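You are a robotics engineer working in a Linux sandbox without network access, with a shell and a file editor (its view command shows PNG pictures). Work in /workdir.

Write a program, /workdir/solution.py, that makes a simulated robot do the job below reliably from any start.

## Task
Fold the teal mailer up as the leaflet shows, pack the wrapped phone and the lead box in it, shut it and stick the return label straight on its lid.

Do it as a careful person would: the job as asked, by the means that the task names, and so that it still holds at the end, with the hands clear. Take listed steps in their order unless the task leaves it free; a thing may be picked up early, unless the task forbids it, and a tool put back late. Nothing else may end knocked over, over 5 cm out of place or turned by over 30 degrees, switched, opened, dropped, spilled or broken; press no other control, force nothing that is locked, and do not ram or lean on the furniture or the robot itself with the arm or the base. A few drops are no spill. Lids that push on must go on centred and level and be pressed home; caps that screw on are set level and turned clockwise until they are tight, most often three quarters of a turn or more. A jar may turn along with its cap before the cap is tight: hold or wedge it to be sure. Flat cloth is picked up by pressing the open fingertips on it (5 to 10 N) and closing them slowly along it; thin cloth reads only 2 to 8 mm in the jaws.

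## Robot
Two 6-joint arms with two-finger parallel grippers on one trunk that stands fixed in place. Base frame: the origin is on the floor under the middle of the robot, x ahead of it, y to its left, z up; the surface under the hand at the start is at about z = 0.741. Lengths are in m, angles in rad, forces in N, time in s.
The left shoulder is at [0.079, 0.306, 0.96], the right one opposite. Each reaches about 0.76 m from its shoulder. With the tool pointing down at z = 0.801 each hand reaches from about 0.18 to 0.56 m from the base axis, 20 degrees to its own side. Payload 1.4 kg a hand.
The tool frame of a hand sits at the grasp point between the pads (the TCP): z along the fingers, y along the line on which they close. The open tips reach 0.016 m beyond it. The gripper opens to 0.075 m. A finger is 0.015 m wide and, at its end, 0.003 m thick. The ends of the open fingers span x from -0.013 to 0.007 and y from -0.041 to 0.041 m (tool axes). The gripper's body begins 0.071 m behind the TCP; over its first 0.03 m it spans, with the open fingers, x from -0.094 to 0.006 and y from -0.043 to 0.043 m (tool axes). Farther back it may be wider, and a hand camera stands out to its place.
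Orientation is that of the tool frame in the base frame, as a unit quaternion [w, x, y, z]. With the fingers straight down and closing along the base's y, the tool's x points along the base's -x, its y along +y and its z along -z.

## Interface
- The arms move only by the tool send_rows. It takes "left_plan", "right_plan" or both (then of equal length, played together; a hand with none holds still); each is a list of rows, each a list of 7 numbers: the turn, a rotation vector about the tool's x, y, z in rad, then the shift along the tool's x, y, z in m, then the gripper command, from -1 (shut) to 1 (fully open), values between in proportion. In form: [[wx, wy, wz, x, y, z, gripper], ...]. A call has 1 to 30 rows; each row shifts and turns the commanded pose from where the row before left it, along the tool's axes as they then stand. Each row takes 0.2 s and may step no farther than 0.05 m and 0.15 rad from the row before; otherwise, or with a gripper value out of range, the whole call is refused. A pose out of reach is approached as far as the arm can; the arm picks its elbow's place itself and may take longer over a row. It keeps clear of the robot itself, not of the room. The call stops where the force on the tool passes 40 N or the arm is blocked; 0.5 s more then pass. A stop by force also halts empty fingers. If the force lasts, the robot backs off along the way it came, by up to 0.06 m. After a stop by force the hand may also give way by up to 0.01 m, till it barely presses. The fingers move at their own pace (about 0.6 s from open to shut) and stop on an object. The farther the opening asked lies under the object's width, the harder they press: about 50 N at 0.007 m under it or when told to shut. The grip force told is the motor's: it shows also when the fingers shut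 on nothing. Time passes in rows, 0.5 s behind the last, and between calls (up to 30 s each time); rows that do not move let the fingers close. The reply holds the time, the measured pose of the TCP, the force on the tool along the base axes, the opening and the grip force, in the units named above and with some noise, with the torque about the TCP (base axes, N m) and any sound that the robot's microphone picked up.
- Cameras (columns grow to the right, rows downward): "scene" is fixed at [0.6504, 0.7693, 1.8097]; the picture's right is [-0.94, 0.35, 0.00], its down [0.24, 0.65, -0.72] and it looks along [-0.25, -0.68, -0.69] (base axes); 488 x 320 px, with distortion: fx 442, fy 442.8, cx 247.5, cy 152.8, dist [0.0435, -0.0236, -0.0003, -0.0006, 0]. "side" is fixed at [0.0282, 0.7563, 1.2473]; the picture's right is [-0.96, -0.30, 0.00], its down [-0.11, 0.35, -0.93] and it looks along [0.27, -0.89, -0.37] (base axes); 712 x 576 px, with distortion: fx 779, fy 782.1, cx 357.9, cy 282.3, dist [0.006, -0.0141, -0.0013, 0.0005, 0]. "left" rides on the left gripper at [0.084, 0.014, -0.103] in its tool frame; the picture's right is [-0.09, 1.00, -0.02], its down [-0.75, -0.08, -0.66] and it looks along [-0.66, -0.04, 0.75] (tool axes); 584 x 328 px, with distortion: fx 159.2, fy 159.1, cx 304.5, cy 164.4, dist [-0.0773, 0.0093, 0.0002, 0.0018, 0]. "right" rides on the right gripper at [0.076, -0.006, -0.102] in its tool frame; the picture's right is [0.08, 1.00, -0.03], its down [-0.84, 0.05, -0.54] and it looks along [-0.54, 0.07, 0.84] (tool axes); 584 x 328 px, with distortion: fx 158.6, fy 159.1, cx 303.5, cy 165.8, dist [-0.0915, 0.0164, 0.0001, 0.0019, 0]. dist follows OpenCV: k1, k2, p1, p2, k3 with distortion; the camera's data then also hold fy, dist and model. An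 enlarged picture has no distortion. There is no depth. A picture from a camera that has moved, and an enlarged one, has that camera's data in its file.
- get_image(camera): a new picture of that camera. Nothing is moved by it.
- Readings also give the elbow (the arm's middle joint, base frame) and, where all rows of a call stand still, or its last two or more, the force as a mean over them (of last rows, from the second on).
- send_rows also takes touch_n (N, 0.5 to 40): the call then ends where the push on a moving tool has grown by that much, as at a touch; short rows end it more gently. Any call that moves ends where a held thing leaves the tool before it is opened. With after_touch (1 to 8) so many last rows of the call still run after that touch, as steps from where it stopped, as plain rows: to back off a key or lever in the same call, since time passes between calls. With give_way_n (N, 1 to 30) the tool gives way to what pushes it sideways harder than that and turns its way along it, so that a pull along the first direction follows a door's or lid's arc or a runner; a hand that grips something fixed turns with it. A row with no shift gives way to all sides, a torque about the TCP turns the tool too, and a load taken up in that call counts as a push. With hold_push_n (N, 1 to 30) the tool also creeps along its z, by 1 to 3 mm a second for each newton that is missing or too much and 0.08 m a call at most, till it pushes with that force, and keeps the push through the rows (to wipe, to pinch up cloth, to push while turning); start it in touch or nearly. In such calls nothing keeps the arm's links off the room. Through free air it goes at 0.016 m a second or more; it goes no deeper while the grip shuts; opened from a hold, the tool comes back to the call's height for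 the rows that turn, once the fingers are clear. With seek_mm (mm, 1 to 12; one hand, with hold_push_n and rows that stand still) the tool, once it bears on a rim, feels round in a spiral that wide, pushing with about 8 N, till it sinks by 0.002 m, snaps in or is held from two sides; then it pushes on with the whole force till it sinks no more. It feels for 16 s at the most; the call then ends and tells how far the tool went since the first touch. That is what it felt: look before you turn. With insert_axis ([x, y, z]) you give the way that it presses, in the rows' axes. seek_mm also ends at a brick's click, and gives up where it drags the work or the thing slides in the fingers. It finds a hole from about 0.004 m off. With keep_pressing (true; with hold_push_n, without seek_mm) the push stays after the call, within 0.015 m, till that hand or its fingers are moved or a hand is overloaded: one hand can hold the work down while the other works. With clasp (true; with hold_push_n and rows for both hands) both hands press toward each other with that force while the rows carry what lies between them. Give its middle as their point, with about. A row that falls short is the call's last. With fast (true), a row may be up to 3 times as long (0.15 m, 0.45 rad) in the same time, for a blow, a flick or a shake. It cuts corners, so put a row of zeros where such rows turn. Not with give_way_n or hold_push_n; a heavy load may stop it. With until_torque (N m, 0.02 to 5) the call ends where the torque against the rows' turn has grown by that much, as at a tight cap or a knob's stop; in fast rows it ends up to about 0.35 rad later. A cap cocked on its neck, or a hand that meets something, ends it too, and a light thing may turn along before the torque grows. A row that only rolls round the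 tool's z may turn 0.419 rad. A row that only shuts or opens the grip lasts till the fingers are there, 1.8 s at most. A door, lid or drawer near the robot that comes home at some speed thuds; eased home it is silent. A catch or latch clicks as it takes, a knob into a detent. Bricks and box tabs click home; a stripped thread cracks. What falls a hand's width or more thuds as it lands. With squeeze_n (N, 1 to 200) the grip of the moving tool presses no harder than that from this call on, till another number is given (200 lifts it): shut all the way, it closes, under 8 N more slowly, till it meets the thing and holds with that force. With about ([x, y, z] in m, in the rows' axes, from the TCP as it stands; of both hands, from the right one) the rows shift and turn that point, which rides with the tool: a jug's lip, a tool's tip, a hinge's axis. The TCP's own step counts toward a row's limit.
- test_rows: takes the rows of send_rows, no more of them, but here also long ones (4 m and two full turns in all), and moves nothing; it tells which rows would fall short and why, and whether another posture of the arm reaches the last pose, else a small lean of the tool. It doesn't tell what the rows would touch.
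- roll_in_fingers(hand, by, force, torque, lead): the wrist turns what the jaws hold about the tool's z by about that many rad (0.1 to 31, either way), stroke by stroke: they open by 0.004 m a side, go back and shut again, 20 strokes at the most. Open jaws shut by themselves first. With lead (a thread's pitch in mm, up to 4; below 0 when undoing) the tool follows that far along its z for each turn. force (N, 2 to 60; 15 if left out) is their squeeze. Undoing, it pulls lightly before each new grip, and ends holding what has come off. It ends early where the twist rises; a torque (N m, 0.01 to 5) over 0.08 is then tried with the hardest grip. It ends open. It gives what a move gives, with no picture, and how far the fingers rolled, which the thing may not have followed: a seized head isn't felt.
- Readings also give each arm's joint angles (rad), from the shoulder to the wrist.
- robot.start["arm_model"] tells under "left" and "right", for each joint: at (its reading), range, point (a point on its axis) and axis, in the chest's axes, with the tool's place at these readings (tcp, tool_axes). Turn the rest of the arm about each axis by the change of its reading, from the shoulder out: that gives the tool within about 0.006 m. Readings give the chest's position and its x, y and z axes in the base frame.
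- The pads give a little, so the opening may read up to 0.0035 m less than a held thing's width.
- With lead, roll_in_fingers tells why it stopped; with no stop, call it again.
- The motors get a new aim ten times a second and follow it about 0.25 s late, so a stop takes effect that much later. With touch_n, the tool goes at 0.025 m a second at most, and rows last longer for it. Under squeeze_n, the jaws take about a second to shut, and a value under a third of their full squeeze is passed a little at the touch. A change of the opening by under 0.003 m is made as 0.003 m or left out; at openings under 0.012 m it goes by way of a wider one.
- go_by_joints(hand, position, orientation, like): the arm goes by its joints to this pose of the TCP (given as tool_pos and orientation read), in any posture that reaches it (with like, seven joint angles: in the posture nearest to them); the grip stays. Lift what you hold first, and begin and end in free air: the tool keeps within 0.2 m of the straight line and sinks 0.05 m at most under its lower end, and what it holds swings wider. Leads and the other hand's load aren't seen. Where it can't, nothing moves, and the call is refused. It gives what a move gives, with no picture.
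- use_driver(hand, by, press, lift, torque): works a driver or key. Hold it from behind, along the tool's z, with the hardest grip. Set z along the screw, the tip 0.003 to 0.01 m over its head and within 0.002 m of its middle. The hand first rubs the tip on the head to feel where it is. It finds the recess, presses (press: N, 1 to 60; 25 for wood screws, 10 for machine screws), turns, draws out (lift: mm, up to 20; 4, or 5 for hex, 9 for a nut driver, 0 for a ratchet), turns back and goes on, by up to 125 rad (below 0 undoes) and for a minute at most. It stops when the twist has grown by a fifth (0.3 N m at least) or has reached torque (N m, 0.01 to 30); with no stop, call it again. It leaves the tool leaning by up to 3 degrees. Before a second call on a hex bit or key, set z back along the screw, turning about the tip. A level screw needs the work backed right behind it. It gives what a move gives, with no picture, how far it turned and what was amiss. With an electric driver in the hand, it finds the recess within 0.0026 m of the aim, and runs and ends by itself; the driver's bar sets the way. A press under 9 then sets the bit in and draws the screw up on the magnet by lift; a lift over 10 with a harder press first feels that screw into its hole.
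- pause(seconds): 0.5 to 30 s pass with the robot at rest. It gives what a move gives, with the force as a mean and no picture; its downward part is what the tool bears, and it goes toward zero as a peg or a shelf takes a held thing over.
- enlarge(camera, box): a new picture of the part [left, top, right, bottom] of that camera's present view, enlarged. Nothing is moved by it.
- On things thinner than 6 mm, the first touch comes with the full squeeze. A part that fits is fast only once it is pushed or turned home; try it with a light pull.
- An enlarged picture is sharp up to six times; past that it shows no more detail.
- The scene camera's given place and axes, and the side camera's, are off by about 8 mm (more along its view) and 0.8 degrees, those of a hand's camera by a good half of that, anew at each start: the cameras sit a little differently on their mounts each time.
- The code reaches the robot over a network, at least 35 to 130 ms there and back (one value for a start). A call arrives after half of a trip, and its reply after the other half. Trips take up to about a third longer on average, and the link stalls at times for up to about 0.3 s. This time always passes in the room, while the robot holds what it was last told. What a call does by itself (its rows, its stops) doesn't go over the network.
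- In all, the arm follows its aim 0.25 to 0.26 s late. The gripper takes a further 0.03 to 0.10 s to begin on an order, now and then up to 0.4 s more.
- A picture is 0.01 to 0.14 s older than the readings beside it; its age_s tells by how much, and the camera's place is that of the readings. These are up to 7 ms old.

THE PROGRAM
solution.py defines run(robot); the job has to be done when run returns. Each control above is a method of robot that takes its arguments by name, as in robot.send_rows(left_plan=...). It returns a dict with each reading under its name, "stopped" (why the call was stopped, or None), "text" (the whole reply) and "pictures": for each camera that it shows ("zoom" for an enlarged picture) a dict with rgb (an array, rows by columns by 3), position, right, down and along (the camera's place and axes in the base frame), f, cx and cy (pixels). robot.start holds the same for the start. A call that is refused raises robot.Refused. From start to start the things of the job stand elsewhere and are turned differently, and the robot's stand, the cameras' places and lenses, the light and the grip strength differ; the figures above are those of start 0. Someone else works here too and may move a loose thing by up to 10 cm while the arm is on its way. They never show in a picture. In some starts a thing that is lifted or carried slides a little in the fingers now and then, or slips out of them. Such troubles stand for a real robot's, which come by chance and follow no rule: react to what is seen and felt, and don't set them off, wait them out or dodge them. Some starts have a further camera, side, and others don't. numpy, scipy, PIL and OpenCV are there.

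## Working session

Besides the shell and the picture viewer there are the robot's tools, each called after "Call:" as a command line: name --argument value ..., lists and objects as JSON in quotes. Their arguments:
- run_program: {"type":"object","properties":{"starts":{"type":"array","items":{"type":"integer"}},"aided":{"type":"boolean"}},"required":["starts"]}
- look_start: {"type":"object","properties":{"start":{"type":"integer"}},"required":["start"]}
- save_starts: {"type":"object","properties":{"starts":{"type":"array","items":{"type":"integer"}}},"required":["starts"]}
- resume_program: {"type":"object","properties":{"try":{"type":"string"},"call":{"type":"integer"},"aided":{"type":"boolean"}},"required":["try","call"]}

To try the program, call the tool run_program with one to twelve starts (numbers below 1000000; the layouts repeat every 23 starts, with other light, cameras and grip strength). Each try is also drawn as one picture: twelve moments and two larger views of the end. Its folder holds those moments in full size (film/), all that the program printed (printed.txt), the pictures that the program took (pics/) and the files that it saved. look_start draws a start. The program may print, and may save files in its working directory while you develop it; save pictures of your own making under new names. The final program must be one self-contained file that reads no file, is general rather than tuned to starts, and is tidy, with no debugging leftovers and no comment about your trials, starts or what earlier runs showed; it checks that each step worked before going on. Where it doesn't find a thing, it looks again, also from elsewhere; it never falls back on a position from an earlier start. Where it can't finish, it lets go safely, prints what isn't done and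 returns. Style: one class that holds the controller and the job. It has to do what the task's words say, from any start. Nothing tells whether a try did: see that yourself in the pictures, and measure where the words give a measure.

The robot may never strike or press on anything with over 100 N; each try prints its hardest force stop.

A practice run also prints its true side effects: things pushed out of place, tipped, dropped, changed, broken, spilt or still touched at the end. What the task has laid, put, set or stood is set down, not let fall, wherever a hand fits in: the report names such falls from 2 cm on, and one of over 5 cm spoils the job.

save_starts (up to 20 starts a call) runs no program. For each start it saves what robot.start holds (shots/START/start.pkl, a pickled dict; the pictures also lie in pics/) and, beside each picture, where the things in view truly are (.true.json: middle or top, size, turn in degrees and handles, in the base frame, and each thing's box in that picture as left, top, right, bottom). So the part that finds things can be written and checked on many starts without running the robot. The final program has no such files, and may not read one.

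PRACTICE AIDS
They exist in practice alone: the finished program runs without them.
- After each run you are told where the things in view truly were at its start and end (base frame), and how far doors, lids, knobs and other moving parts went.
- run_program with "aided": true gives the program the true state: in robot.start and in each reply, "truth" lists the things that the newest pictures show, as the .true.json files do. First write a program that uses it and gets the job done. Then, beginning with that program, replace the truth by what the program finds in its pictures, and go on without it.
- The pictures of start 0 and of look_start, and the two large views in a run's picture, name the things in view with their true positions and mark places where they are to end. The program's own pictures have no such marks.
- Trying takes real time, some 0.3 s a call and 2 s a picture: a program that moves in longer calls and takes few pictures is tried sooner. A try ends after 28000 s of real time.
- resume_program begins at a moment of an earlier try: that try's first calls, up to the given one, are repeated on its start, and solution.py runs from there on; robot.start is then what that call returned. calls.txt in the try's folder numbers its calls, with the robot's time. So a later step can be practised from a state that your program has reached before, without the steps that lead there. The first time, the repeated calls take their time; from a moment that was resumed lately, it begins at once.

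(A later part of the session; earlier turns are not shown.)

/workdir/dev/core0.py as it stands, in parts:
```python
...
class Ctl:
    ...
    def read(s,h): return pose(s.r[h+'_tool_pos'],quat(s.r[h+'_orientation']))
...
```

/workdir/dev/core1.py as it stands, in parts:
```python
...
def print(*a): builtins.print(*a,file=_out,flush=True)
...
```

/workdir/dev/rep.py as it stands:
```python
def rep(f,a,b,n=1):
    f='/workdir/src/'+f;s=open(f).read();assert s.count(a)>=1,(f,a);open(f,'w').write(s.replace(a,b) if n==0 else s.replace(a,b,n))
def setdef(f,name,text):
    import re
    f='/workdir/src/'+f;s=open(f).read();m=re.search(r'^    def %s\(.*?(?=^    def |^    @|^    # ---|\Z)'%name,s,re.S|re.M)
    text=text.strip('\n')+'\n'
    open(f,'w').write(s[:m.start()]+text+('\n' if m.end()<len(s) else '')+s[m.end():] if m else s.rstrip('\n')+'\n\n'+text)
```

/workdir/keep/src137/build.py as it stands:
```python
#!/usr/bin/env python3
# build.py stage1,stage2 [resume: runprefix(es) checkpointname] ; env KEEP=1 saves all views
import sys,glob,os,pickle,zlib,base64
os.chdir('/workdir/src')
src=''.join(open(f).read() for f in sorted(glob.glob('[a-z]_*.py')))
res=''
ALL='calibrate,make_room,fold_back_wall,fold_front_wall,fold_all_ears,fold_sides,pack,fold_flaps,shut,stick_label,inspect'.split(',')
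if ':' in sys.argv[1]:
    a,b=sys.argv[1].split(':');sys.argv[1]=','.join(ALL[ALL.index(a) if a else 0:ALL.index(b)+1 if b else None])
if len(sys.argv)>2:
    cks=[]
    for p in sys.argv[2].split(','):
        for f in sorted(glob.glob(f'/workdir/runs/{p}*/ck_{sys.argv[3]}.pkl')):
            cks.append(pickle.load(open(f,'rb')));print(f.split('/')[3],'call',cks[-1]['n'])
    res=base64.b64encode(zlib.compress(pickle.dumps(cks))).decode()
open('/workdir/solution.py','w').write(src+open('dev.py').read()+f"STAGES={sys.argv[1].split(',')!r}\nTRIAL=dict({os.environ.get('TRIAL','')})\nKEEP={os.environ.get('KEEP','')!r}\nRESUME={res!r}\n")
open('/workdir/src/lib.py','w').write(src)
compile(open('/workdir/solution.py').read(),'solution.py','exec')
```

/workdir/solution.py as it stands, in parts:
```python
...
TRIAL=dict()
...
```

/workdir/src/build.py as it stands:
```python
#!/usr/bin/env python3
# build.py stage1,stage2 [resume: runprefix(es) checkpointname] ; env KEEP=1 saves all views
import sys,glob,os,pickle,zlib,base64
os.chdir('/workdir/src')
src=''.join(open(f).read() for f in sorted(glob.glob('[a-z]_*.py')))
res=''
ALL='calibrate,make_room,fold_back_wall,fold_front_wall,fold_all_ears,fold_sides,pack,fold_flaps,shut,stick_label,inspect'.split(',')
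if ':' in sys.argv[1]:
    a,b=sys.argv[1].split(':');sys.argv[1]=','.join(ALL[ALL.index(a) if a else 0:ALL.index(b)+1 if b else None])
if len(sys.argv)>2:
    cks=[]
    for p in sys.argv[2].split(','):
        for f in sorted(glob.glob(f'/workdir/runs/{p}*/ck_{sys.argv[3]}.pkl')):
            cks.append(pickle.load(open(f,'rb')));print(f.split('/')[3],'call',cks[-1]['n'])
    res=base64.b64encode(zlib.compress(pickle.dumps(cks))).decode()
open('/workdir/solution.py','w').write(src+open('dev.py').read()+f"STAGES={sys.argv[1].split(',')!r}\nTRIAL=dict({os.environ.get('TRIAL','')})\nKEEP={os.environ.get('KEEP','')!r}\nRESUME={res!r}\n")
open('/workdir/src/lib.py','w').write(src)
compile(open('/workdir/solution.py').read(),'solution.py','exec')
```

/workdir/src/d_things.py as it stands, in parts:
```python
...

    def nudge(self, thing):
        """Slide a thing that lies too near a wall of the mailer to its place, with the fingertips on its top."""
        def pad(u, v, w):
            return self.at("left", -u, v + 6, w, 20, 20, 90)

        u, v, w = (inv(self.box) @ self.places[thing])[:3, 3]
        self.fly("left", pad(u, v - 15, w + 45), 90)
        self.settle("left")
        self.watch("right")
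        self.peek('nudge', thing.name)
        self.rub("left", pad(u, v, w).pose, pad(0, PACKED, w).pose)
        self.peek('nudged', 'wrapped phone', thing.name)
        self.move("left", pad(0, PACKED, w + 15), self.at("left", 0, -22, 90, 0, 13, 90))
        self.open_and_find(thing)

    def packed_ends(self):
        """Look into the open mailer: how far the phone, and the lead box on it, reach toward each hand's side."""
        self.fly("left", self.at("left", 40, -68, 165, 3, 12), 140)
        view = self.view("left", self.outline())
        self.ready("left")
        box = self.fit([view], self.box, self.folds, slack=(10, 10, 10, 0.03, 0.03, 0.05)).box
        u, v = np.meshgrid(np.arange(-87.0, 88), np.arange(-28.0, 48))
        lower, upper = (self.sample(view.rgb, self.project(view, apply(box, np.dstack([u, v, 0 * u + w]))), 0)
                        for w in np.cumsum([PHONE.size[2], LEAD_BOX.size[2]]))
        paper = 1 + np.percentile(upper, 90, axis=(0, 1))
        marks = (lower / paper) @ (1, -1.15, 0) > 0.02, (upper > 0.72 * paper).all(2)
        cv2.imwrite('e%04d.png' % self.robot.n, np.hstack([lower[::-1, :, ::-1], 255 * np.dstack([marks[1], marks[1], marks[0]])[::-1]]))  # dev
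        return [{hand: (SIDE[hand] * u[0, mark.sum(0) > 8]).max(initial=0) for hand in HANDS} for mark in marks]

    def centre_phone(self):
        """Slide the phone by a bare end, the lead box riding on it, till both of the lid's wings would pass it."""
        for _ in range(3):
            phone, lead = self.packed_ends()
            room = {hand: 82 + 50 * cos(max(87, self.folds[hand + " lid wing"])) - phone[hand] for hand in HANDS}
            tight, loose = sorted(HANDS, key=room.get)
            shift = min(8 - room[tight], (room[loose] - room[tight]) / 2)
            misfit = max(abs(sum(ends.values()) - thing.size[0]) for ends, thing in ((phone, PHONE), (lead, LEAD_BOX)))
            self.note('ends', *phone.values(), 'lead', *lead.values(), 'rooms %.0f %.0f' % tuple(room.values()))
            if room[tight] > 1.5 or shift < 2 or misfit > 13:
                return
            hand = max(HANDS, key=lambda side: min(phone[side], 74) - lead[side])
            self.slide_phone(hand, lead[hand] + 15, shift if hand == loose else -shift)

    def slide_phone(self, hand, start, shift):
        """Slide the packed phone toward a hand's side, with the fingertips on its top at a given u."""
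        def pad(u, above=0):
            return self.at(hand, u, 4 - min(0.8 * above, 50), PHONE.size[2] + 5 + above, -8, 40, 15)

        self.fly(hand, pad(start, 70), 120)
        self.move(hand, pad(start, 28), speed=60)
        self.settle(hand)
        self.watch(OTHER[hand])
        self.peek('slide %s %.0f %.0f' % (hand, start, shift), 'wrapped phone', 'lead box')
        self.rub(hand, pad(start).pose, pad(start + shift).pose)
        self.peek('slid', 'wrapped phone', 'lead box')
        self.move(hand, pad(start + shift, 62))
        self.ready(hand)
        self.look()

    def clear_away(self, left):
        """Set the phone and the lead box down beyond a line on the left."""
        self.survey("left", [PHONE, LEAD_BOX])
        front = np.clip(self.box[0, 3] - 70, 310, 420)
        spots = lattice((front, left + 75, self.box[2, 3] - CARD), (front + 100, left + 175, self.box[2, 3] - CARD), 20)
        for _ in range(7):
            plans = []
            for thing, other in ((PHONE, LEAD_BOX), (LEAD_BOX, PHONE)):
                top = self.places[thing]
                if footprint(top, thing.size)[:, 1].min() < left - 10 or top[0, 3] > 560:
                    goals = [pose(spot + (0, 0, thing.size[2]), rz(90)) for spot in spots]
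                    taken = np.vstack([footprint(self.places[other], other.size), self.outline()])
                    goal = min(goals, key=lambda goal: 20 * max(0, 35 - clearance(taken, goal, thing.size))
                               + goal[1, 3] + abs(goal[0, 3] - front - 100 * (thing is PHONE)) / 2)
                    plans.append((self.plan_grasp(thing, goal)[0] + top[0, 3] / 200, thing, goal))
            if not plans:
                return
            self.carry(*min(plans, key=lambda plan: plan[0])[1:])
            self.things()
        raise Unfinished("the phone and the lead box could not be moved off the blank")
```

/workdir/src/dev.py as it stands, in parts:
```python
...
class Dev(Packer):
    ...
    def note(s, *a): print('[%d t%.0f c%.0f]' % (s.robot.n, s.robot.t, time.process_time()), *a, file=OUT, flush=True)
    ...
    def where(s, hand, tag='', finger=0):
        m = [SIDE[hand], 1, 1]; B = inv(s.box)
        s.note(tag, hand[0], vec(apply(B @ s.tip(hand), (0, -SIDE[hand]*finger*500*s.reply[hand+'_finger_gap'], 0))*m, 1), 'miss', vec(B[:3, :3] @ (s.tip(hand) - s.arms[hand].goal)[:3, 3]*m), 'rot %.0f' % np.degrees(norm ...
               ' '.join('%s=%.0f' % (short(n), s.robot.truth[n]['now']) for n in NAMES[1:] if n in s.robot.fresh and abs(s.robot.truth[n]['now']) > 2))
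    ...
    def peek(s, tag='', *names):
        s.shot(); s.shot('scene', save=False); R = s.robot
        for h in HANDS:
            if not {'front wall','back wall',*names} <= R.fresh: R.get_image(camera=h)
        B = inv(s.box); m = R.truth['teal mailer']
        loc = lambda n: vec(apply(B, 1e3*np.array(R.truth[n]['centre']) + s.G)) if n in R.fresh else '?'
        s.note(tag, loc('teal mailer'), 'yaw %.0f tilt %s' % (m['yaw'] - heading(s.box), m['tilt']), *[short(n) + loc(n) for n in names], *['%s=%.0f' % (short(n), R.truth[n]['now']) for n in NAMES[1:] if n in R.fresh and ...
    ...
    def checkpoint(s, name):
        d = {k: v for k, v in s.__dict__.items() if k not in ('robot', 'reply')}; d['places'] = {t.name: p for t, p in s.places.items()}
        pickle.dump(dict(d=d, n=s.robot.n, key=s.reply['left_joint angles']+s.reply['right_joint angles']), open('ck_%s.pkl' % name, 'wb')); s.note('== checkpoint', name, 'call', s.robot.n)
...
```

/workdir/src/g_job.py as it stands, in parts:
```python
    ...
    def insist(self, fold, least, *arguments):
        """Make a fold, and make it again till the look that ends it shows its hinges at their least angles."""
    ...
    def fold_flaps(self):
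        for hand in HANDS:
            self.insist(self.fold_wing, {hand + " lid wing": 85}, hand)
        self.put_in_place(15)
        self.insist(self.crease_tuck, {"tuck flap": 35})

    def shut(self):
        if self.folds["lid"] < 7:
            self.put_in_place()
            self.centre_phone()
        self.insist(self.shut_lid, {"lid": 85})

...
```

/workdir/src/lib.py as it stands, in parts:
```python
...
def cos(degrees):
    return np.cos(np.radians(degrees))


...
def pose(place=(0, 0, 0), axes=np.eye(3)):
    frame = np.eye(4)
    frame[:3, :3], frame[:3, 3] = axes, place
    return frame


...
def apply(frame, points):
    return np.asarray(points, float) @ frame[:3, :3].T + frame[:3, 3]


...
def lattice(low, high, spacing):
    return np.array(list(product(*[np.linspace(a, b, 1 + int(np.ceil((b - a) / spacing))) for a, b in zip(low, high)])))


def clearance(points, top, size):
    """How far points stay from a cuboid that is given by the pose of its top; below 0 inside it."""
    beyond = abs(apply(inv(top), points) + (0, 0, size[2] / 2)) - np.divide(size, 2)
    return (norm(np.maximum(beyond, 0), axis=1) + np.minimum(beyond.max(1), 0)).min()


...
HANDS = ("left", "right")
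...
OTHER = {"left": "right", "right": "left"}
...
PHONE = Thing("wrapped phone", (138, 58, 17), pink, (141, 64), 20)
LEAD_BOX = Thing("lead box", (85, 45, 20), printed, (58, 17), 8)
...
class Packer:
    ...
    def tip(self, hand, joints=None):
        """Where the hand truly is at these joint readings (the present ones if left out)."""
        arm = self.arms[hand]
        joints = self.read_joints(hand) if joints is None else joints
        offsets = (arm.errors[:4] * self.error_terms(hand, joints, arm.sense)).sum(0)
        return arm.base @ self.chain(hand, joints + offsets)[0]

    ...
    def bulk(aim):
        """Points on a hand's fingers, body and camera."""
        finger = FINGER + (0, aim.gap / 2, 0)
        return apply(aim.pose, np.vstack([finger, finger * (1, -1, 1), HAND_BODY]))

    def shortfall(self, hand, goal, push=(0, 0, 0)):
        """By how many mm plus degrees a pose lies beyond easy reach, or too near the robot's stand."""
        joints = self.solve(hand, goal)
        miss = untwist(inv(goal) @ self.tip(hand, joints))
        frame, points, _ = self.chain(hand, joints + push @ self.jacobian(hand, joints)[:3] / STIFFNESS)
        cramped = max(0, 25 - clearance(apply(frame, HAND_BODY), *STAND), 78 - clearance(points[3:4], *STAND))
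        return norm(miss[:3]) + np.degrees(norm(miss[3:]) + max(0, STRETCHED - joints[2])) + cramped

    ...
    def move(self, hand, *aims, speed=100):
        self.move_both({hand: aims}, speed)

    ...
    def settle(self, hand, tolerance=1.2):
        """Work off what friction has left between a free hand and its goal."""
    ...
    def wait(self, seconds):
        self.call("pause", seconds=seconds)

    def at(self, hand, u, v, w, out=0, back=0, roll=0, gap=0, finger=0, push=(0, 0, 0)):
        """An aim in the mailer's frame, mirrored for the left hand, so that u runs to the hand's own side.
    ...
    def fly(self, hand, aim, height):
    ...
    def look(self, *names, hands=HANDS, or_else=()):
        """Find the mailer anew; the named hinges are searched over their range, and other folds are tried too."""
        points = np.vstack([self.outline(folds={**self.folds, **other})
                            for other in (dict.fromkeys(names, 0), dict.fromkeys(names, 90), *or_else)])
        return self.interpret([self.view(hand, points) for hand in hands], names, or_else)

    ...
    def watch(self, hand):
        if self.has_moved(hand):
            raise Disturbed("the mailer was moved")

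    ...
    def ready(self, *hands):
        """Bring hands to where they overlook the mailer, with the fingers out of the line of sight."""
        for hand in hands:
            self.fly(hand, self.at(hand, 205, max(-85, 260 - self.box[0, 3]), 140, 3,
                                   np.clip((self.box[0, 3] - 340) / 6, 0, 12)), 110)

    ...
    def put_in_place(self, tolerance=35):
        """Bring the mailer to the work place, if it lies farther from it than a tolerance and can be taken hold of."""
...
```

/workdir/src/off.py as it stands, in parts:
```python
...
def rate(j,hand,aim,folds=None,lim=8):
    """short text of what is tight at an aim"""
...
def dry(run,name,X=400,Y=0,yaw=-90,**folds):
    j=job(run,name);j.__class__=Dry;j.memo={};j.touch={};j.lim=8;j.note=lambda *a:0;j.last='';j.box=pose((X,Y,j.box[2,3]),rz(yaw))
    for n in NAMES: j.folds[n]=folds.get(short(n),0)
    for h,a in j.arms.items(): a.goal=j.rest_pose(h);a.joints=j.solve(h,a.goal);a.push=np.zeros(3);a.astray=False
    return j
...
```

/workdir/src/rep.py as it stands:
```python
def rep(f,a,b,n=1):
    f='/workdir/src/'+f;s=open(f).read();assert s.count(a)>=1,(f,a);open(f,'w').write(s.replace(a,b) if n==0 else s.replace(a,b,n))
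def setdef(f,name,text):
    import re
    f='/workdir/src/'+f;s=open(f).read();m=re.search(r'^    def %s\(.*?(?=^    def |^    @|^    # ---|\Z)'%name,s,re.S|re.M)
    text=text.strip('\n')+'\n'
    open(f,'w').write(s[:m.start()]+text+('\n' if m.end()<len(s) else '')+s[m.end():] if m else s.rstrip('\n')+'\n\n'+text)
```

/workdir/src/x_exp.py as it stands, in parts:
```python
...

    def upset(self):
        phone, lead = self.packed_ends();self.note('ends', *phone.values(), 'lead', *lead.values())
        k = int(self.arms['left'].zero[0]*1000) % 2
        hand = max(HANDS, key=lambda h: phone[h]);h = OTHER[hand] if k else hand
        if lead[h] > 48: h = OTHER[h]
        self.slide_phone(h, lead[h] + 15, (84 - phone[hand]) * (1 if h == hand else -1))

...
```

```bash
cd /workdir; grep -E " R |FAIL|!!|DIST" runs/143*/out.txt | cut -d']' -f2 | cut -c1-190
```

```text
 R take (156,-32,139)b(0,-2)c(5,9) (1,-0,5)b(0,-1)c(5,8)
 R l 0 10 10 (1,-1,5)b(0,-1)c(5,8) 7:1 14:4 18:8 19:10 (11,2,8)b(9,-1)c(6,9)
 R l 0 10 -10 (10,1,7)b(9,-1)c(6,9) 4:-4 0:-9 (1,3,6)b(2,4)c(6,8)
 R l 0 40 10 (1,4,6)b(2,4)c(6,8) 8:3 13:6 16:8 18:9 (10,3,7)b(8,1)c(6,8)
 R l 0 40 -10 (9,2,7)b(8,1)c(6,8) 3:-5 -1:-8 (1,4,6)b(1,5)c(6,8)
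 R l 8 10 10 (2,4,5)b(1,5)c(6,8) 8:1 14:3 19:6 22:9 (11,0,6)b(5,-0)c(6,8)
 R l 8 10 -10 (10,1,5)b(6,-0)c(5,8) 4:-3 -1:-6 -4:-8 -6:-8 (1,1,5)b(1,1)c(5,8)
 R take (152,-33,142)b(-0,-2)c(-5,9) (-0,-1,6)b(-0,-1)c(-5,8)
 R r 0 10 10 (-1,0,7)b(-0,-1)c(-5,8) 7:2 13:7 15:8 17:9 (8,1,8)b(8,-1)c(-5,9)
 R r 0 10 -10 (10,-1,8)b(11,-0)c(-5,8) 1:-7 -1:-9 (1,2,7)b(4,4)c(-5,8)
 R r 0 40 10 (0,2,7)b(4,4)c(-5,8) 8:3 13:5 16:9 (9,1,8)b(8,-0)c(-6,8)
 R r 0 40 -10 (9,1,8)b(10,1)c(-5,8) 2:-7 -0:-8 -2:-9 (-0,2,7)b(2,3)c(-5,9)
 R r 8 10 10 (3,0,5)b(2,2)c(-5,9) 7:0 14:3 18:11 (13,-0,5)b(12,-0)c(-5,8)
 R r 8 10 -10 (14,-0,5)b(12,-0)c(-5,8) 6:-1 0:-2 -6:-5 -10:-6 -12:-7 (7,-1,5)b(8,1)c(-5,8)
```

```bash
cd /workdir; python3 src/drift.py 134 137 | sed -E 's#/[0-9]+s box[-+0-9]+ in##g'; dev/T <<'E'
F=dict(fw=89,bw=90,lfe=90,rfe=90,lbe=90,rbe=90,low=90,row=90,lwt=90,rwt=90,liw=90,riw=90,lW=91,rW=91,tf=0,l=1)
j=dry('138_start317','pack',428,90,**F);j.ready(*HANDS)
for out,back,roll in ((-8,40,15),(-14,40,10),(-14,36,10),(-20,36,5),(-14,40,20)):
  for v in (4,14):
    print(out,back,roll,v,' | '.join(rate(j,'right',j.at('right',u,v,22,out,back,roll,g,-1),lim=8)+' lb%.0f'%clearance(j.bulk(j.at('right',u,v,22,out,back,roll,g,-1)),j.box@pose((u-15-42.5,v+6,38)),LEAD_BOX.size) for u,g in ((56,18),(56,24),(56,30),(63,0),(74,0))))
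E
```

```text
300 (-2,7) | L+0-0 | LR+0-4 | LR+3-2 | LRT+0-2
301 (-2,4) | L-0-1 | L+14-1 | LR+2-0 | LR-0-1 | LR-2+6 | LRT+1-1
302 (-6,5) | L+0-1 | LR+1-0 | LR-1-1 | LRT+0-1
303 (1,4) | L+0-0 | LR+0-1 | LR+0+1 | LRT-2-1
304 
305 (-5,7) | L-0-1 | LR+0-1 | LR+1-1 | LRT+0-2
306 (-1,5) | L-0+0 | LR+1+4 | LR+2-2 | LR+1-2
307 (-3,6) | L-1+0 | LR+8-4 | LR+2-1 | LRT+0-2
308 (-1,5) | L-1-0 | LR+2-1 | LR+1+1 | LRT-1-0
309 (-3,6) | L-1+0 | LR+1-1 | LR+1-1 | LRT-0-2
310 (-8,4) | L-2-0 | LR+1+2 | LRT-0-1
311 (0,6) | L-1-2 | LR-0-2 | LR+1-3 | LRT-1-1
304 (-1,0) | L-0+0 | LR+0+2 | LR+0+1 | LRT-2-1
312 (-3,3) | L-1-2 | LR+0+0 | LR-0+1 | LRT-0-1
313 (2,6) | L-1+2 | LR+0+1 | LRT+1-2
314 (-4,5) | L-2-3 | LR+0+2 | LR+0+2 | LR-1+1 | LR+0+1 | LR+0+1 | LR-2+5
315 (-4,5) | L+0-1 | LR+1-0 | LR+3-2 | LRT-1-0
316 (2,9) | L+0+0 | LR+0-0 | LR+2-1 | LRT-0-3
317 
318 (-2,6) | L-0-3 | LR+0-0 | LRT+0-1
319 (-3,1) | L+0+1 | LR+0+1 | LRT+0-1
320 (-2,7) | L+0-0 | LR+0-0 | LR+1+0 | LR+4-1 | LRT+1-1
321 (-2,4) | L-1-3 | LR+0+0 | LR+2+2 | LRT-1-1
322 (-0,1) | L-1+0 | L-0+1 | LR+0-1 | LR+0-0 | LRT-2-1
-8 40 15 4 b/rW7 lb5 | f/rwt1 f/riw1 b/rW5 lb5 | f/rfe2 f/rbe0 f/rW-1 f/row1 f/rwt-2 f/riw-3 b/rW2 lb5 |  lb5 | f/rwt3 f/riw3 b/rW0 lb5
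-8 40 15 14 b/rW3 lb5 | f/rW1 f/rwt1 f/riw1 b/rW1 lb5 | f/l3 f/rbe0 f/rW-5 f/row0 f/rwt-3 f/riw-3 b/rW-2 lb5 | b/rW5 lb5 | f/rwt3 f/riw3 b/rW-3 lb5
-14 40 10 4  lb4 | f/rwt4 f/riw3 lb4 | f/rfe2 f/rbe1 f/row3 f/rwt-1 f/riw-1 b/rW8 lb4 |  lb4 | b/rW5 lb4
-14 40 10 14  lb4 | f/rwt4 f/riw3 b/rW7 lb4 | f/rbe1 f/rW1 f/row3 f/rwt-1 f/riw-1 b/rW4 lb4 |  lb4 | b/rW1 lb4
-14 36 10 4  lb4 | f/riw4 b/rW8 lb4 | f/rfe3 f/rbe1 f/rW3 f/row3 f/rwt0 f/riw-1 b/rW5 lb4 |  lb4 | b/rW3 lb4
-14 36 10 14 f/l-0 b/l6 b/rW7 lb4 | f/l-1 f/riw4 b/l6 b/rW4 lb4 | f/l-2 f/rbe1 f/rW-1 f/row3 f/rwt-0 f/riw-1 b/l5 b/rW2 lb4 | f/l2 b/l7 lb4 | f/l1 b/l7 b/rW-0 lb4
-20 36 5 4  lb3 |  lb3 | f/rfe3 f/rbe3 f/row3 f/rwt3 f/riw-0 lb3 |  lb3 |  lb3
-20 36 5 14 f/l1 lb3 | f/l-0 lb3 | f/l-0 f/rbe2 f/rwt3 f/riw0 b/l8 lb3 | f/l2 lb3 | f/l2 b/rW6 lb3
-14 40 20 4  lb1 |  lb1 | f/rbe2 f/rwt1 f/riw-0 lb1 |  lb1 |  lb1
-14 40 20 14  lb1 |  lb1 | f/l3 f/rbe2 f/rwt1 f/riw0 lb1 | b/fw7 lb1 | b/fw7 lb1
```

```bash
cd /workdir/src; python3 - <<'E'
from rep import *
f='d_things.py'
s=open(f).read();o=open('../keep/src137/d_things.py').read()
a=s.index('    def rub');b=s.index('    def packed_ends')
s=s[:a]+o[o.index('    def nudge'):o.index('    def clear_away')]+s[b:]
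a=s.index('    def centre_phone');b=s.index('    def clear_away')
s=s[:a]+'''    def centre_phone(self):
        """Slide the phone by a bare end, the lead box riding on it, till both of the lid's wings would pass it."""
        for _ in range(4):
            phone, lead = self.packed_ends()
            room = {hand: 82 + 50 * cos(max(87, self.folds[hand + " lid wing"])) - phone[hand] for hand in HANDS}
            tight, loose = sorted(HANDS, key=room.get)
            shift = min(9 - room[tight], (room[loose] - room[tight]) / 2)
            misfit = max(abs(sum(ends.values()) - thing.size[0]) for ends, thing in ((phone, PHONE), (lead, LEAD_BOX)))
            self.note('ends', *phone.values(), 'lead', *lead.values(), 'rooms %.0f %.0f' % tuple(room.values()))
            if room[tight] > 3 or shift < 3 or misfit > 13:
                return
            if phone[loose] - lead[loose] > 21:
                self.slide_phone(loose, lead[loose] + 15, shift)
            else:
                self.slide_phone(tight, lead[tight] + 15, -shift)

    def slide_phone(self, hand, start, shift):
        """Slide the packed phone toward a hand's side, with the inner fingertip on its top at a given u.

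        The phone sticks and then jumps, so the jaws are opened as far as makes the side wall stop the hand in time.
        """
        def pad(u, above=0, press=0, pull=0):
            return self.at(hand, u, 8 - min(0.8 * above, 50), PHONE.size[2] + 5 + above, -14, 40, 10, gap, -1,
                           (np.sign(shift) * pull, 0, -press))

        end = start + shift
        gap = max(0, 84 - end) if shift > 0 else 0
        self.fly(hand, pad(start, 70), 120)
        self.move(hand, pad(start, 20), speed=60)
        self.settle(hand)
        self.watch(OTHER[hand])
        self.peek('slide %s %.0f %.0f' % (hand, start, shift), 'wrapped phone', 'lead box')
        self.move(hand, pad(start, 2), pad(start, 0, 4), speed=30)
        self.where(hand, 'rub', -1)
        first = self.tip(hand)
        for pull in (1.5, 2.2, 2.8, 3.4, 4):
            self.move(hand, pad(end, 0, 4, pull), speed=30)
            self.where(hand, 'rub', -1)
            if abs(self.box[:3, 0] @ (self.tip(hand) - first)[:3, 3]) > max(6, abs(shift) - 3):
                break
        self.move(hand, pad(end - 2), pad(end - 4, 12), speed=30)
        self.peek('slid', 'wrapped phone', 'lead box')
        self.move(hand, pad(end - 4, 62))
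        self.ready(hand)
        self.look()

'''+s[b:]
open(f,'w').write(s)
rep('g_job.py','''        if self.folds["lid"] < 7:
            self.put_in_place()
            self.centre_phone()
''','')
rep('g_job.py','''        self.put_in_place(15)
        self.insist(self.crease_tuck''','''        self.put_in_place(15)
        if 'upset' in TRIAL: self.upset()  # dev
        self.centre_phone()
        self.insist(self.crease_tuck''')
s=open('x_exp.py').read();s=s[:s.index('    def upset')]+'''    def upset(self):
        for k,hand in enumerate(('right','left','right')):
            phone, lead = self.packed_ends();self.note('upset ends', *phone.values(), 'lead', *lead.values())
            h = OTHER[hand];self.slide_phone(h, lead[h] + 15, phone[hand]-84)
            if k<2: self.centre_phone();self.put_in_place(25)
'''
open('x_exp.py','w').write(s)
E
TRIAL="upset=1" ./build.py fold_flaps,shut 138 pack
```

```text
138_start301 call 594
138_start307 call 603
138_start314 call 604
138_start317 call 628
```

Call:
resume_program --try "138_start317" --call 628 --aided true

```text
start 317: the program ran to its end; ended at 1376 s after 387 calls; force stops 0; side effects: none; picture: runs/144_start317/film.png
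truly, at the start (base frame, m): teal mailer middle [0.338, -0.105, 0.734], turned -84.0 degrees; wrapped phone middle [0.634, 0.13, 0.741], turned 22.0 degrees; teal mailer inside top [0.342, -0.104, 0.735], turned -84.0 degrees; lead box middle [0.483, 0.156, 0.743], turned -136.0 degrees; return label middle [0.488, -0.373, 0.808], turned -86.0 degrees; teal mailer left inner wall middle [0.318, 0.076, 0.734], turned to 0.0 degrees (shut 90.0, open 0.0); teal mailer left wall top middle [0.321, 0.046, 0.734], turned to 0.0 degrees (shut 90.0, open 0.0); teal mailer left outer wall middle [0.324, 0.015, 0.734], turned to -0.0 degrees (shut 90.0, open 0.0); teal mailer left back ear middle [0.408, 0.017, 0.734], turned to 0.0 degrees (shut 90.0, open 0.0); teal mailer left front ear middle [0.242, -0.001, 0.734], turned to -0.0 degrees (shut 90.0, open 0.0); teal mailer right outer wall middle [0.351, -0.224, 0.734], turned to -0.0 degrees (shut 90.0, open 0.0); teal mailer right wall top middle [0.354, -0.255, 0.734], turned to 0.0 degrees (shut 90.0, open 0.0); teal mailer right front ear middle [0.267, -0.226, 0.734], turned to -0.0 degrees (shut 90.0, open 0.0); teal mailer right inner wall middle [0.358, -0.286, 0.734], turned to 0.0 degrees (shut 90.0, open 0.0); teal mailer right back ear middle [0.433, -0.208, 0.734], turned to 0.0 degrees (shut 90.0, open 0.0); teal mailer front wall middle [0.254, -0.114, 0.734], turned to 0.0 degrees (shut 90.0, open 0.0)
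truly, at the end (base frame, m): teal mailer middle [0.433, 0.052, 0.734], turned -102.0 degrees; wrapped phone middle [0.456, 0.055, 0.743], turned 74.0 degrees; teal mailer inside top [0.437, 0.051, 0.735], turned -102.0 degrees; lead box middle [0.457, 0.05, 0.762], turned -106.0 degrees; return label middle [0.488, -0.373, 0.808], turned -86.0 degrees; teal mailer right wall top middle [0.414, -0.035, 0.792], turned to 88.1 degrees (shut 90.0, open 0.0); teal mailer left wall top middle [0.452, 0.139, 0.792], turned to 89.4 degrees (shut 90.0, open 0.0); teal mailer left front ear middle [0.421, 0.145, 0.761], turned to 89.5 degrees (shut 90.0, open 0.0); teal mailer right front ear middle [0.383, -0.028, 0.761], turned to 89.5 degrees (shut 90.0, open 0.0); teal mailer left outer wall middle [0.452, 0.141, 0.763], turned to 89.6 degrees (shut 90.0, open 0.0); teal mailer right outer wall middle [0.413, -0.037, 0.763], turned to 89.6 degrees (shut 90.0, open 0.0); teal mailer left lid wing middle [0.45, 0.133, 0.768], turned to 90.0 degrees (shut 90.0, open 0.0); teal mailer right lid wing middle [0.415, -0.029, 0.768], turned to 88.9 degrees (shut 90.0, open 0.0); teal mailer left inner wall middle [0.451, 0.136, 0.763], turned to 90.7 degrees (shut 90.0, open 0.0); teal mailer right inner wall middle [0.414, -0.032, 0.763], turned to 92.2 degrees (shut 90.0, open 0.0); teal mailer right back ear middle [0.444, -0.041, 0.761], turned to 89.5 degrees (shut 90.0, open 0.0)
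truly, parts that move: teal mailer left inner wall turns from 90 (shut) to 0 (open) degrees: 0 at the start, 0 to 107.7 on the way, 90.7 at the end; teal mailer left wall top turns from 90 (shut) to 0 (open) degrees: 0 at the start, 0 to 103.5 on the way, 89.4 at the end; teal mailer left outer wall turns from 90 (shut) to 0 (open) degrees: -0 at the start, -0 to 90.4 on the way, 89.6 at the end; teal mailer left back ear turns from 90 (shut) to 0 (open) degrees: 0 at the start, -20.7 to 154.3 on the way, 89.5 at the end; teal mailer left front ear turns from 90 (shut) to 0 (open) degrees: -0 at the start, -27.7 to 147.9 on the way, 89.5 at the end; teal mailer right outer wall turns from 90 (shut) to 0 (open) degrees: -0 at the start, -0 to 90.4 on the way, 89.6 at the end; teal mailer right wall top turns from 90 (shut) to 0 (open) degrees: 0 at the start, 0 to 101.4 on the way, 88.1 at the end; teal mailer right front ear turns from 90 (shut) to 0 (open) degrees: -0 at the start, -27.7 to 152.2 on the way, 89.5 at the end
[ WARN:0@1290.493] global loadsave.cpp:1063 imwrite_ Unsupported depth image for selected encoder is fallbacked to CV_8U.
```

```bash
cd /workdir; grep -E "ends|slid|rub|FAIL|!!|DIST|l=9" runs/144*/out.txt | cut -d']' -f2 | sed -E 's/ miss.*//; s/ fw=.*//; s/tilt 0//' | awk '/ rub /{printf "%s",$3;next}{printf "\n%s",$0}'
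```

```text
 upset ends 59.0 82.0 lead 32.0 51.0
 slide left 47 -2 (5,-3,0) yaw -1  wp(15,1,9) lb(14,3,28)(49.1,3.5,23.2)(46.4,2.7,22.7)(45.7,2.3,22.7)(45.7,2.3,22.7)(45.4,2.6,23.5)(39.8,5.8,23.1)
 slid (5,-3,0) yaw -1  wp(21,6,9) lb(19,8,28)
 ends 53.0 85.0 lead 27.0 56.0 rooms 30 -0
 slide left 42 9 (4,-2,0) yaw -1  wp(20,6,9) lb(18,8,28)(45.0,7.4,23.8)(46.7,7.5,23.5)(46.6,7.5,23.5)(47.7,7.5,22.7)(50.4,8.8,23.4)(50.6,8.7,23.0)
 slid (3,-2,0) yaw -0  wp(16,10,9) lb(14,13,28)
 ends 57.0 83.0 lead 30.0 53.0 rooms 26 2
 slide left 45 7 (4,-2,0) yaw -1  wp(17,12,9) lb(16,14,28)(44.5,8.3,24.1)(46.6,8.9,24.1)(47.1,8.5,23.4)(47.8,8.9,23.5)(67.8,11.5,23.6)
 slid (-15,2,0) yaw 1  wp(-1,20,9) lb(4,22,28)
 ends 56.0 85.0 lead 23.0 59.0 rooms 27 -0
 slide left 38 9 (4,-2,0) yaw -0  wp(20,15,9) lb(24,18,28)(38.2,8.7,24.0)(41.1,9.5,23.4)(41.4,9.1,23.2)(41.1,9.5,23.4)(44.1,10.4,23.8)(44.9,10.0,23.7)
 slid (2,4,0) yaw -3  wp(16,21,9) lb(20,24,28)
 ends 58.0 83.0 lead 26.0 57.0 rooms 25 2
 slide left 41 7 (4,-2,0) yaw -1  wp(17,15,9) lb(21,18,28)(40.1,8.2,23.7)(41.6,8.8,23.5)(42.7,8.8,23.2)(42.3,8.5,23.3)(43.3,8.5,23.1)(68.9,10.0,23.3)
 slid (-7,3,0) yaw -2  wp(8,21,9) lb(12,23,28)
 upset ends 56.0 85.0 lead 24.0 59.0
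 slide right 74 -28 (5,-3,0) yaw -1  wp(20,14,9) lb(24,16,28)(75.9,4.2,22.4)(50.8,7.5,21.9)
 slid (5,-3,0) yaw -1  wp(-6,17,9) lb(-1,19,28)
 ends 82.0 59.0 lead 48.0 35.0 rooms 1 26
 slide right 50 8 (5,-3,0) yaw -1  wp(-6,18,9) lb(-1,19,28)(51.6,4.4,22.8)(54.1,4.9,22.4)(54.7,4.8,21.6)(55.2,4.9,21.9)(58.5,6.1,21.7)
 slid (5,-3,0) yaw -1  wp(-2,18,9) lb(2,20,28)
 ends 78.0 63.0 lead 45.0 38.0 rooms 5 22
 upset ends 78.0 63.0 lead 45.0 38.0
 slide left 60 -21 (4,-2,0) yaw -1  wp(-2,20,9) lb(2,22,28)(60.8,7.2,22.7)(52.4,2.0,20.4)(49.8,0.6,20.1)(46.6,-0.1,19.4)(23.4,1.4,17.3)
 slid (31,2,0) yaw -12  wp(28,24,9) lb(33,26,28)
 ends 77.0 63.0 lead 44.0 40.0 rooms 6 22
  (4,-5,0) yaw -3 
 look 607 0.69 [436.  58.
```

```bash
cd /workdir; grep -E "ends|checkpoint" runs/144*/out.txt | head -3; grep -B4 -m1 "upset ends" runs/144*/out.txt | cut -c1-100; dev/T <<'E'
F=dict(fw=89,bw=90,lfe=90,rfe=90,lbe=90,rbe=90,low=90,row=90,lwt=90,rwt=90,liw=90,riw=90,lW=91,rW=91,tf=0,l=1)
for X,Y in ((428,90),):
 j=dry('138_start317','pack',X,Y,**F);j.ready(*HANDS)
 W=apply(j.box,lattice((85.2,-53,20),(85.2,53,58.6),1))
 for out,back,roll in ((-14,40,10),(-20,38,10),(-25,36,10),(-20,38,0),(-25,36,0)):
  for v in (6,):
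    R=[]
    for u in (74,66,58,48):
        for g in np.arange(0,60,.5):
            a=j.at('right',u,v,22,out,back,roll,g,-1)
            if sdf(a.pose,g,W)['fin'].min()<0: break
        R.append('%d+%.0f '%(u,g)+' '.join(x for x in rate(j,'right',a,lim=8).split() if x[:4] not in('f/rw','f/ri','f/ro','f/rf','f/rb'))+' lb%.0f'%clearance(j.bulk(a),j.box@pose((u-15-42.5,v+6,38)),LEAD_BOX.size)+' L%.0f'%j.shortfall('left',j.at('left',u,v,22,out,back,roll,g,-1).pose,(0,0,-4)))
    print(out,back,roll,v,' | '.join(R))
E
```

```text
[717 t1030 c7] upset ends 59.0 82.0 lead 32.0 51.0
[742 t1056 c8] ends 53.0 85.0 lead 27.0 56.0 rooms 30 -0
[771 t1086 c9] ends 57.0 83.0 lead 30.0 53.0 rooms 26 2
[692 t999 c6] watch 6
[701 t1008 c6] look 260 0.60 [460.  78.] -91.3 err [-1.  1.] 0.7 tilt 0 fw=88(89) bw=90(90)
[701 t1008 c6] watch 6
[714 t1025 c7] look 480 0.56 [437.  73.] -87.9 err [3. 5.] 1.1 tilt 0 fw=88 bw=90
[717 t1030 c7] upset ends 59.0 82.0 lead 32.0 51.0
-14 40 10 6 74+6 b/rW2 lb4 L0 | 66+16 b/rW5 lb4 L0 | 58+24  lb4 L0 | 48+36  lb4 L0
-20 38 10 6 74+8  lb2 L0 | 66+18  lb2 L0 | 58+26  lb2 L0 | 48+38  lb2 L0
-25 36 10 6 74+8 b/fw6 lb-0 L0 | 66+18  lb-0 L0 | 58+28  lb-0 L0 | 48+39 f/l3 lb-0 L0
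-20 38 0 6 74+8 b/rW1 lb3 L0 | 66+17 b/rW4 lb3 L0 | 58+26  lb3 L0 | 48+36  lb3 L0
-25 36 0 6 74+9  lb2 L0 | 66+18  lb2 L0 | 58+26  lb2 L0 | 48+38  lb2 L0
```

```bash
cd /workdir/src; python3 - <<'E'
from rep import *
f='d_things.py'
s=open(f).read()
a=s.index('            if phone[loose] - lead[loose] > 21');b=s.index('    def clear_away')
s=s[:a]+'''            self.push_phone(tight, min(77, lead[tight] + 16), shift)

    def push_phone(self, hand, start, shift):
        """Slide the packed phone away from a side wall: open the jaws between that wall and a u on the phone's top."""
        def pad(u, above=0, press=0, spread=0):
            return self.at(hand, u, 7 - min(0.8 * above, 50), PHONE.size[2] + 5 + above, -18, 38, 10,
                           spread * 1.14 * (82 - u), -1, (0, 0, -press))

        end = start - shift
        self.fly(hand, pad(start - 3, 70), 120)
        self.move(hand, pad(start - 3, 42), speed=60)
        self.settle(hand)
        self.watch(OTHER[hand])
        self.peek('slide %s %.0f %.0f' % (hand, start, shift), 'wrapped phone', 'lead box')
        self.move(hand, pad(start, 20), pad(start, 2), pad(start, 0, 5), speed=30)
        self.where(hand, 'rub', -1)
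        self.move(hand, pad(start, 0, 5, 1), pad(end, 0, 5, 1), speed=30)
        self.where(hand, 'rub', -1)
        self.move(hand, pad(end, 0, 0, 1), pad(end, 12, 0, 0.8), speed=30)
        self.peek('slid', 'wrapped phone', 'lead box')
        self.move(hand, pad(end, 62))
        self.ready(hand)
        self.look()

'''+s[b:]
open(f,'w').write(s)
s=open('x_exp.py').read();s=s[:s.index('    def upset')]+'''    def upset(self):
        self.wait(.5);self.checkpoint('wings')
        for k,hand in enumerate(('left','right')):
            self.centre_phone()
            phone, lead = self.packed_ends();self.note('upset ends', *phone.values(), 'lead', *lead.values())
            h = OTHER[hand];self.push_phone(h, lead[h] + 16, 85-phone[hand])
'''
open('x_exp.py','w').write(s)
E
TRIAL="upset=1" ./build.py fold_flaps,shut 138 pack
```

```text
138_start301 call 594
138_start307 call 603
138_start314 call 604
138_start317 call 628
```

Call:
resume_program --try "138_start317" --call 628 --aided true

```text
start 317: the program ran to its end; ended at 1442 s after 385 calls; force stops 0; side effects: none; picture: runs/145_start317/film.png
truly, at the start (base frame, m): teal mailer middle [0.338, -0.105, 0.734], turned -84.0 degrees; wrapped phone middle [0.634, 0.13, 0.741], turned 22.0 degrees; teal mailer inside top [0.342, -0.104, 0.735], turned -84.0 degrees; lead box middle [0.483, 0.156, 0.743], turned -136.0 degrees; return label middle [0.488, -0.373, 0.808], turned -86.0 degrees; teal mailer left inner wall middle [0.318, 0.076, 0.734], turned to 0.0 degrees (shut 90.0, open 0.0); teal mailer left wall top middle [0.321, 0.046, 0.734], turned to 0.0 degrees (shut 90.0, open 0.0); teal mailer left outer wall middle [0.324, 0.015, 0.734], turned to -0.0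 degrees (shut 90.0, open 0.0); teal mailer left back ear middle [0.408, 0.017, 0.734], turned to 0.0 degrees (shut 90.0, open 0.0); teal mailer left front ear middle [0.242, -0.001, 0.734], turned to -0.0 degrees (shut 90.0, open 0.0); teal mailer right outer wall middle [0.351, -0.224, 0.734], turned to -0.0 degrees (shut 90.0, open 0.0); teal mailer right wall top middle [0.354, -0.255, 0.734], turned to 0.0 degrees (shut 90.0, open 0.0); teal mailer right front ear middle [0.267, -0.226, 0.734], turned to -0.0 degrees (shut 90.0, open 0.0); teal mailer right inner wall middle [0.358, -0.286, 0.734], turned to 0.0 degrees (shut 90.0, open 0.0); teal mailer right back ear middle [0.433, -0.208, 0.734], turned to 0.0 degrees (shut 90.0, open 0.0); teal mailer front wall middle [0.254, -0.114, 0.734], turned to 0.0 degrees (shut 90.0, open 0.0)
truly, at the end (base frame, m): teal mailer middle [0.494, 0.081, 0.734], turned -89.0 degrees; wrapped phone middle [0.518, 0.096, 0.743], turned 91.0 degrees; teal mailer inside top [0.498, 0.081, 0.735], turned -89.0 degrees; lead box middle [0.517, 0.095, 0.762], turned -91.0 degrees; return label middle [0.488, -0.373, 0.808], turned -86.0 degrees; teal mailer left lid wing middle [0.488, 0.165, 0.804], turned to 88.1 degrees (shut 90.0, open 0.0); teal mailer right lid wing middle [0.491, -0.001, 0.804], turned to 90.8 degrees (shut 90.0, open 0.0); teal mailer left wall top middle [0.492, 0.17, 0.792], turned to 88.8 degrees (shut 90.0, open 0.0); teal mailer right wall top middle [0.496, -0.007, 0.792], turned to 88.0 degrees (shut 90.0, open 0.0); teal mailer right front ear middle [0.465, -0.008, 0.761], turned to 89.5 degrees (shut 90.0, open 0.0); teal mailer left outer wall middle [0.492, 0.172, 0.763], turned to 89.6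 degrees (shut 90.0, open 0.0); teal mailer right outer wall middle [0.496, -0.01, 0.763], turned to 89.6 degrees (shut 90.0, open 0.0); teal mailer left inner wall middle [0.492, 0.168, 0.763], turned to 91.3 degrees (shut 90.0, open 0.0); teal mailer right inner wall middle [0.496, -0.005, 0.763], turned to 91.9 degrees (shut 90.0, open 0.0); teal mailer tuck flap middle [0.432, 0.08, 0.846], turned to 45.9 degrees (shut 90.0, open 0.0); teal mailer lid middle [0.503, 0.082, 0.822], turned to 55.7 degrees (shut 90.0, open 0.0)
truly, parts that move: teal mailer left inner wall turns from 90 (shut) to 0 (open) degrees: 0 at the start, 0 to 91.4 on the way, 91.3 at the end; teal mailer left wall top turns from 90 (shut) to 0 (open) degrees: 0 at the start, 0 to 89.5 on the way, 88.8 at the end; teal mailer left outer wall turns from 90 (shut) to 0 (open) degrees: -0 at the start, -0 to 89.6 on the way, 89.6 at the end; teal mailer left back ear turns from 90 (shut) to 0 (open) degrees: 0 at the start, 0 to 89.5 on the way, 89.5 at the end; teal mailer left front ear turns from 90 (shut) to 0 (open) degrees: -0 at the start, -0 to 89.5 on the way, 89.5 at the end; teal mailer right outer wall turns from 90 (shut) to 0 (open) degrees: -0 at the start, -0 to 89.6 on the way, 89.6 at the end; teal mailer right wall top turns from 90 (shut) to 0 (open) degrees: 0 at the start, 0 to 88.3 on the way, 88 at the end; teal mailer right front ear turns from 90 (shut) to 0 (open) degrees: -0 at the start, -0 to 89.5 on the way, 89.5 at the end
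[ WARN:0@204.008] global loadsave.cpp:1063 imwrite_ Unsupported depth image for selected encoder is fallbacked to CV_8U.
```

```bash
cd /workdir; cat > dev/S <<'E'
#!/bin/bash
for f in /workdir/runs/$1*/out.txt; do echo; echo -n $f; grep -E "ends|slid|rub|FAIL|!!|DIST| l=9" $f | cut -d']' -f2- | sed -E 's/ miss.*//; s/ fw=.* l=/ l=/; s/ fw=.*//; s/tilt 0//' | awk '/ rub /{printf "%s",$3;next}{printf "\n%s",$0}'; done
E
chmod +x dev/S; dev/S 145
```

```text
/workdir/runs/145_start317/out.txt
 ends 62.0 78.0 lead 35.0 48.0 rooms 21 4
 upset ends 62.0 77.0 lead 35.0 48.0
 slide right 64 23 (4,-2,0) yaw -1  wp(12,0,9) lb(11,3,28)(65.8,3.8,21.6)(51.9,8.0,22.8)
 slid (15,0,0) yaw -1  wp(-1,7,9) lb(-5,8,28)
 ends 84.0 54.0 lead 62.0 22.0 rooms -1 28
 slide left 77 10 (5,-2,0) yaw -0  wp(-11,4,9) lb(-15,5,28)(75.7,6.6,23.0)(68.8,9.1,23.2)
 slid (-12,1,0) yaw -2  wp(-2,13,9) lb(-8,14,28)
 ends 60.0 80.0 lead 38.0 46.0 rooms 23 2
 slide right 62 7 (6,-1,0) yaw -1  wp(16,11,9) lb(10,12,28)(62.8,2.4,21.5)(54.0,11.2,22.6)
 slid (6,-1,0) yaw -1  wp(6,17,9) lb(1,18,28)
 ends 70.0 70.0 lead 47.0 37.0 rooms 13 12
 upset ends 70.0 70.0 lead 47.0 37.0
 slide left 63 15 (6,-2,0) yaw -1  wp(6,16,9) lb(1,17,28)(62.7,3.6,23.2)(48.2,4.5,23.4)
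 slid (-3,10,0) yaw 0  wp(11,28,9) lb(11,27,28)
 ends 55.0 84.0 lead 27.0 55.0 rooms 28 -2
 slide right 71 11 (5,-2,0) yaw -1  wp(20,16,9) lb(20,15,28)(73.4,2.8,21.5)(64.3,7.7,21.4)
 slid (18,-1,0) yaw 1  wp(9,20,9) lb(9,19,28)
 ends 79.0 61.0 lead 50.0 33.0 rooms 4 21
 FAILED Unfinished('the lid would not stay folded') [('<genexpr>', 2296), ('attempt', 1989), ('shut', 2076), ('insist', 2002)]
```

```bash
cd /workdir; grep checkpoint runs/145*/out.txt; sed -n '/ends 79.0 61.0/,$p' runs/145*/out.txt | grep -v watch | sed -E 's/ (lfe|lbe|low|lwt|liw|rfe|rbe|row|rwt|riw)=[0-9]+//g' | cut -c1-125 | head -42
```

```text
[707 t1021 c6] == checkpoint wings call 707
[837 t1182 c14] == checkpoint fold_flaps call 837
[1013 t1442 c42] == checkpoint fail call 1013
[820 t1151 c13] ends 79.0 61.0 lead 50.0 33.0 rooms 4 21
[824 t1159 c13] look 309 0.72 [455.  76.] -87.3 err [-2.  2.] 0.7 tilt 0 fw=88 bw=90(90)
[830 t1170 c13]  (5,-5,3) yaw -1 tilt 3 fw=89 bw=89 tf=93
[830 t1170 c13] 100 l (12.0,55.8,162.4) miss (-3,-2,-2) rot 8 F (1,-1,8) gap 1.6 
[836 t1180 c14] look 476 0.55 [457.  80.] -89.0 err [3. 5.] -0.0 tilt 0 fw=88(89) bw=90 l=2 tf=51(52)
[837 t1182 c14] == checkpoint fold_flaps call 837
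[844 t1191 c14] look 336 0.78 [452.  77.] -88.6 err [-2.  3.] 0.4 tilt 0 fw=88(89) bw=90(90)
[849 t1201 c14]  (5,-3,0) yaw 0 tilt 0 fw=89 bw=91 l=36 tf=105
[849 t1201 c14] seat l (-29.7,-28.0,136.5) miss (0,-13,1) rot 3 F (-0,-1,4) gap 41.0 
[852 t1205 c14]  (3,4,0) yaw 0 tilt 0 fw=91 bw=91 l=80 tf=89
[852 t1205 c14] l72 l (-27.6,-60.0,47.8) miss (2,-11,-8) rot 2 F (2,-4,6) gap 41.3 
[856 t1211 c14]  (3,5,0) yaw 0 tilt 0 fw=91 bw=91 l=88 tf=44
[856 t1211 c14] press l (-27.7,-16.3,64.8) miss (2,-1,7) rot 1 F (1,-3,14) gap 69.4 
[867 t1228 c14] free (4,6,0) yaw -2 tilt 0 l=55 tf=46
[869 t1228 c18] look 287 0.43 [465.  81.] -90.3 err [2. 5.] 0.7 tilt 0 fw=88 bw=90 l=57(55)
[871 t1228 c19] look 329 0.49 [465.  81.] -90.4 err [2. 5.] 0.6 tilt 0 fw=88 bw=90 l=56(55) tf=54(46)
[878 t1243 c20] look 133 0.40 [463.  76.] -90.9 err [-1.  0.] 0.1 tilt 0 fw=88(91) bw=90(91)
[883 t1253 c20]  (3,3,0) yaw 1 tilt 0 fw=91 bw=89 tf=94
[883 t1253 c20] seat l (-25.8,-51.8,94.9) miss (4,-13,-9) rot 3 F (-0,-4,1) gap 41.6 
[886 t1256 c20]  (3,4,0) yaw 1 tilt 0 fw=91 bw=91 l=80 tf=87
[886 t1256 c20] l72 l (-27.1,-61.2,47.4) miss (3,-12,-8) rot 2 F (0,-1,4) gap 41.3 
[890 t1262 c20]  (3,5,0) yaw 0 tilt 0 fw=91 bw=91 l=88 tf=44
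[890 t1262 c20] press l (-26.8,-17.4,64.6) miss (3,-2,7) rot 1 F (2,-2,14) gap 69.7 
[901 t1278 c20] free (3,4,0) yaw 0 tilt 0 l=56 tf=46
[903 t1278 c24] look 260 0.39 [471.  83.] -88.8 err [2. 5.] 1.2 tilt 0 fw=88 bw=90 l=58(56)
[905 t1278 c25] look 297 0.45 [471.  83.] -88.8 err [2. 5.] 1.2 tilt 0 fw=88 bw=90 l=56(56) tf=55(46)
[915 t1296 c26] look 136 0.41 [469.  77.] -89.3 err [-1. -1.] 0.7 tilt 0 fw=88(91) bw=90(91)
[920 t1307 c26]  (3,4,0) yaw -2 tilt 0 fw=91 bw=90 tf=95
[920 t1307 c26] seat l (-24.2,-50.7,93.7) miss (6,-12,-10) rot 3 F (2,-6,1) gap 40.5 
[923 t1310 c26]  (3,5,0) yaw -2 tilt 0 fw=91 bw=91 l=80 tf=89
[923 t1310 c26] l72 l (-26.3,-60.2,48.8) miss (3,-11,-7) rot 2 F (2,-4,7) gap 40.8 
[927 t1316 c26]  (4,5,0) yaw -2 tilt 0 fw=91 bw=91 l=88 tf=44
[927 t1316 c26] press l (-27.1,-18.2,64.4) miss (3,-3,6) rot 1 F (3,-1,16) gap 69.1 
[932 t1326 c26] astray right False [ -6.9  -2.1 -10.2]
[939 t1333 c26] free (3,5,0) yaw -2 tilt 0 l=56 tf=46
[941 t1333 c30] look 273 0.41 [479.  85.] -90.1 err [3. 6.] 0.9 tilt 0 fw=88 bw=90 l=58(56)
[943 t1333 c31] look 312 0.47 [479.  86.] -90.3 err [3. 6.] 0.7 tilt 0 fw=88 bw=90 l=56(56) tf=57(46)
[952 t1350 c31] look 126 0.38 [476.  81.] -90.8 err [0. 1.] 0.2 tilt 0 fw=88(91) bw=90(91)
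[957 t1360 c32]  (3,4,0) yaw 3 tilt 0 fw=91 bw=90 l=64 tf=87
[957 t1360 c32] seat l (-25.7,-51.1,93.5) miss (4,-13,-10) rot 3 F (2,-5,1) gap 40.5 
[960 t1364 c32]  (3,5,0) yaw 3 tilt 0 fw=91 bw=91 l=83 tf=81
[960 t1364 c32] l72 l (-27.0,-60.6,45.0) miss (2,-12,-11) rot 3 F (0,-1,3) gap 40.5 
```

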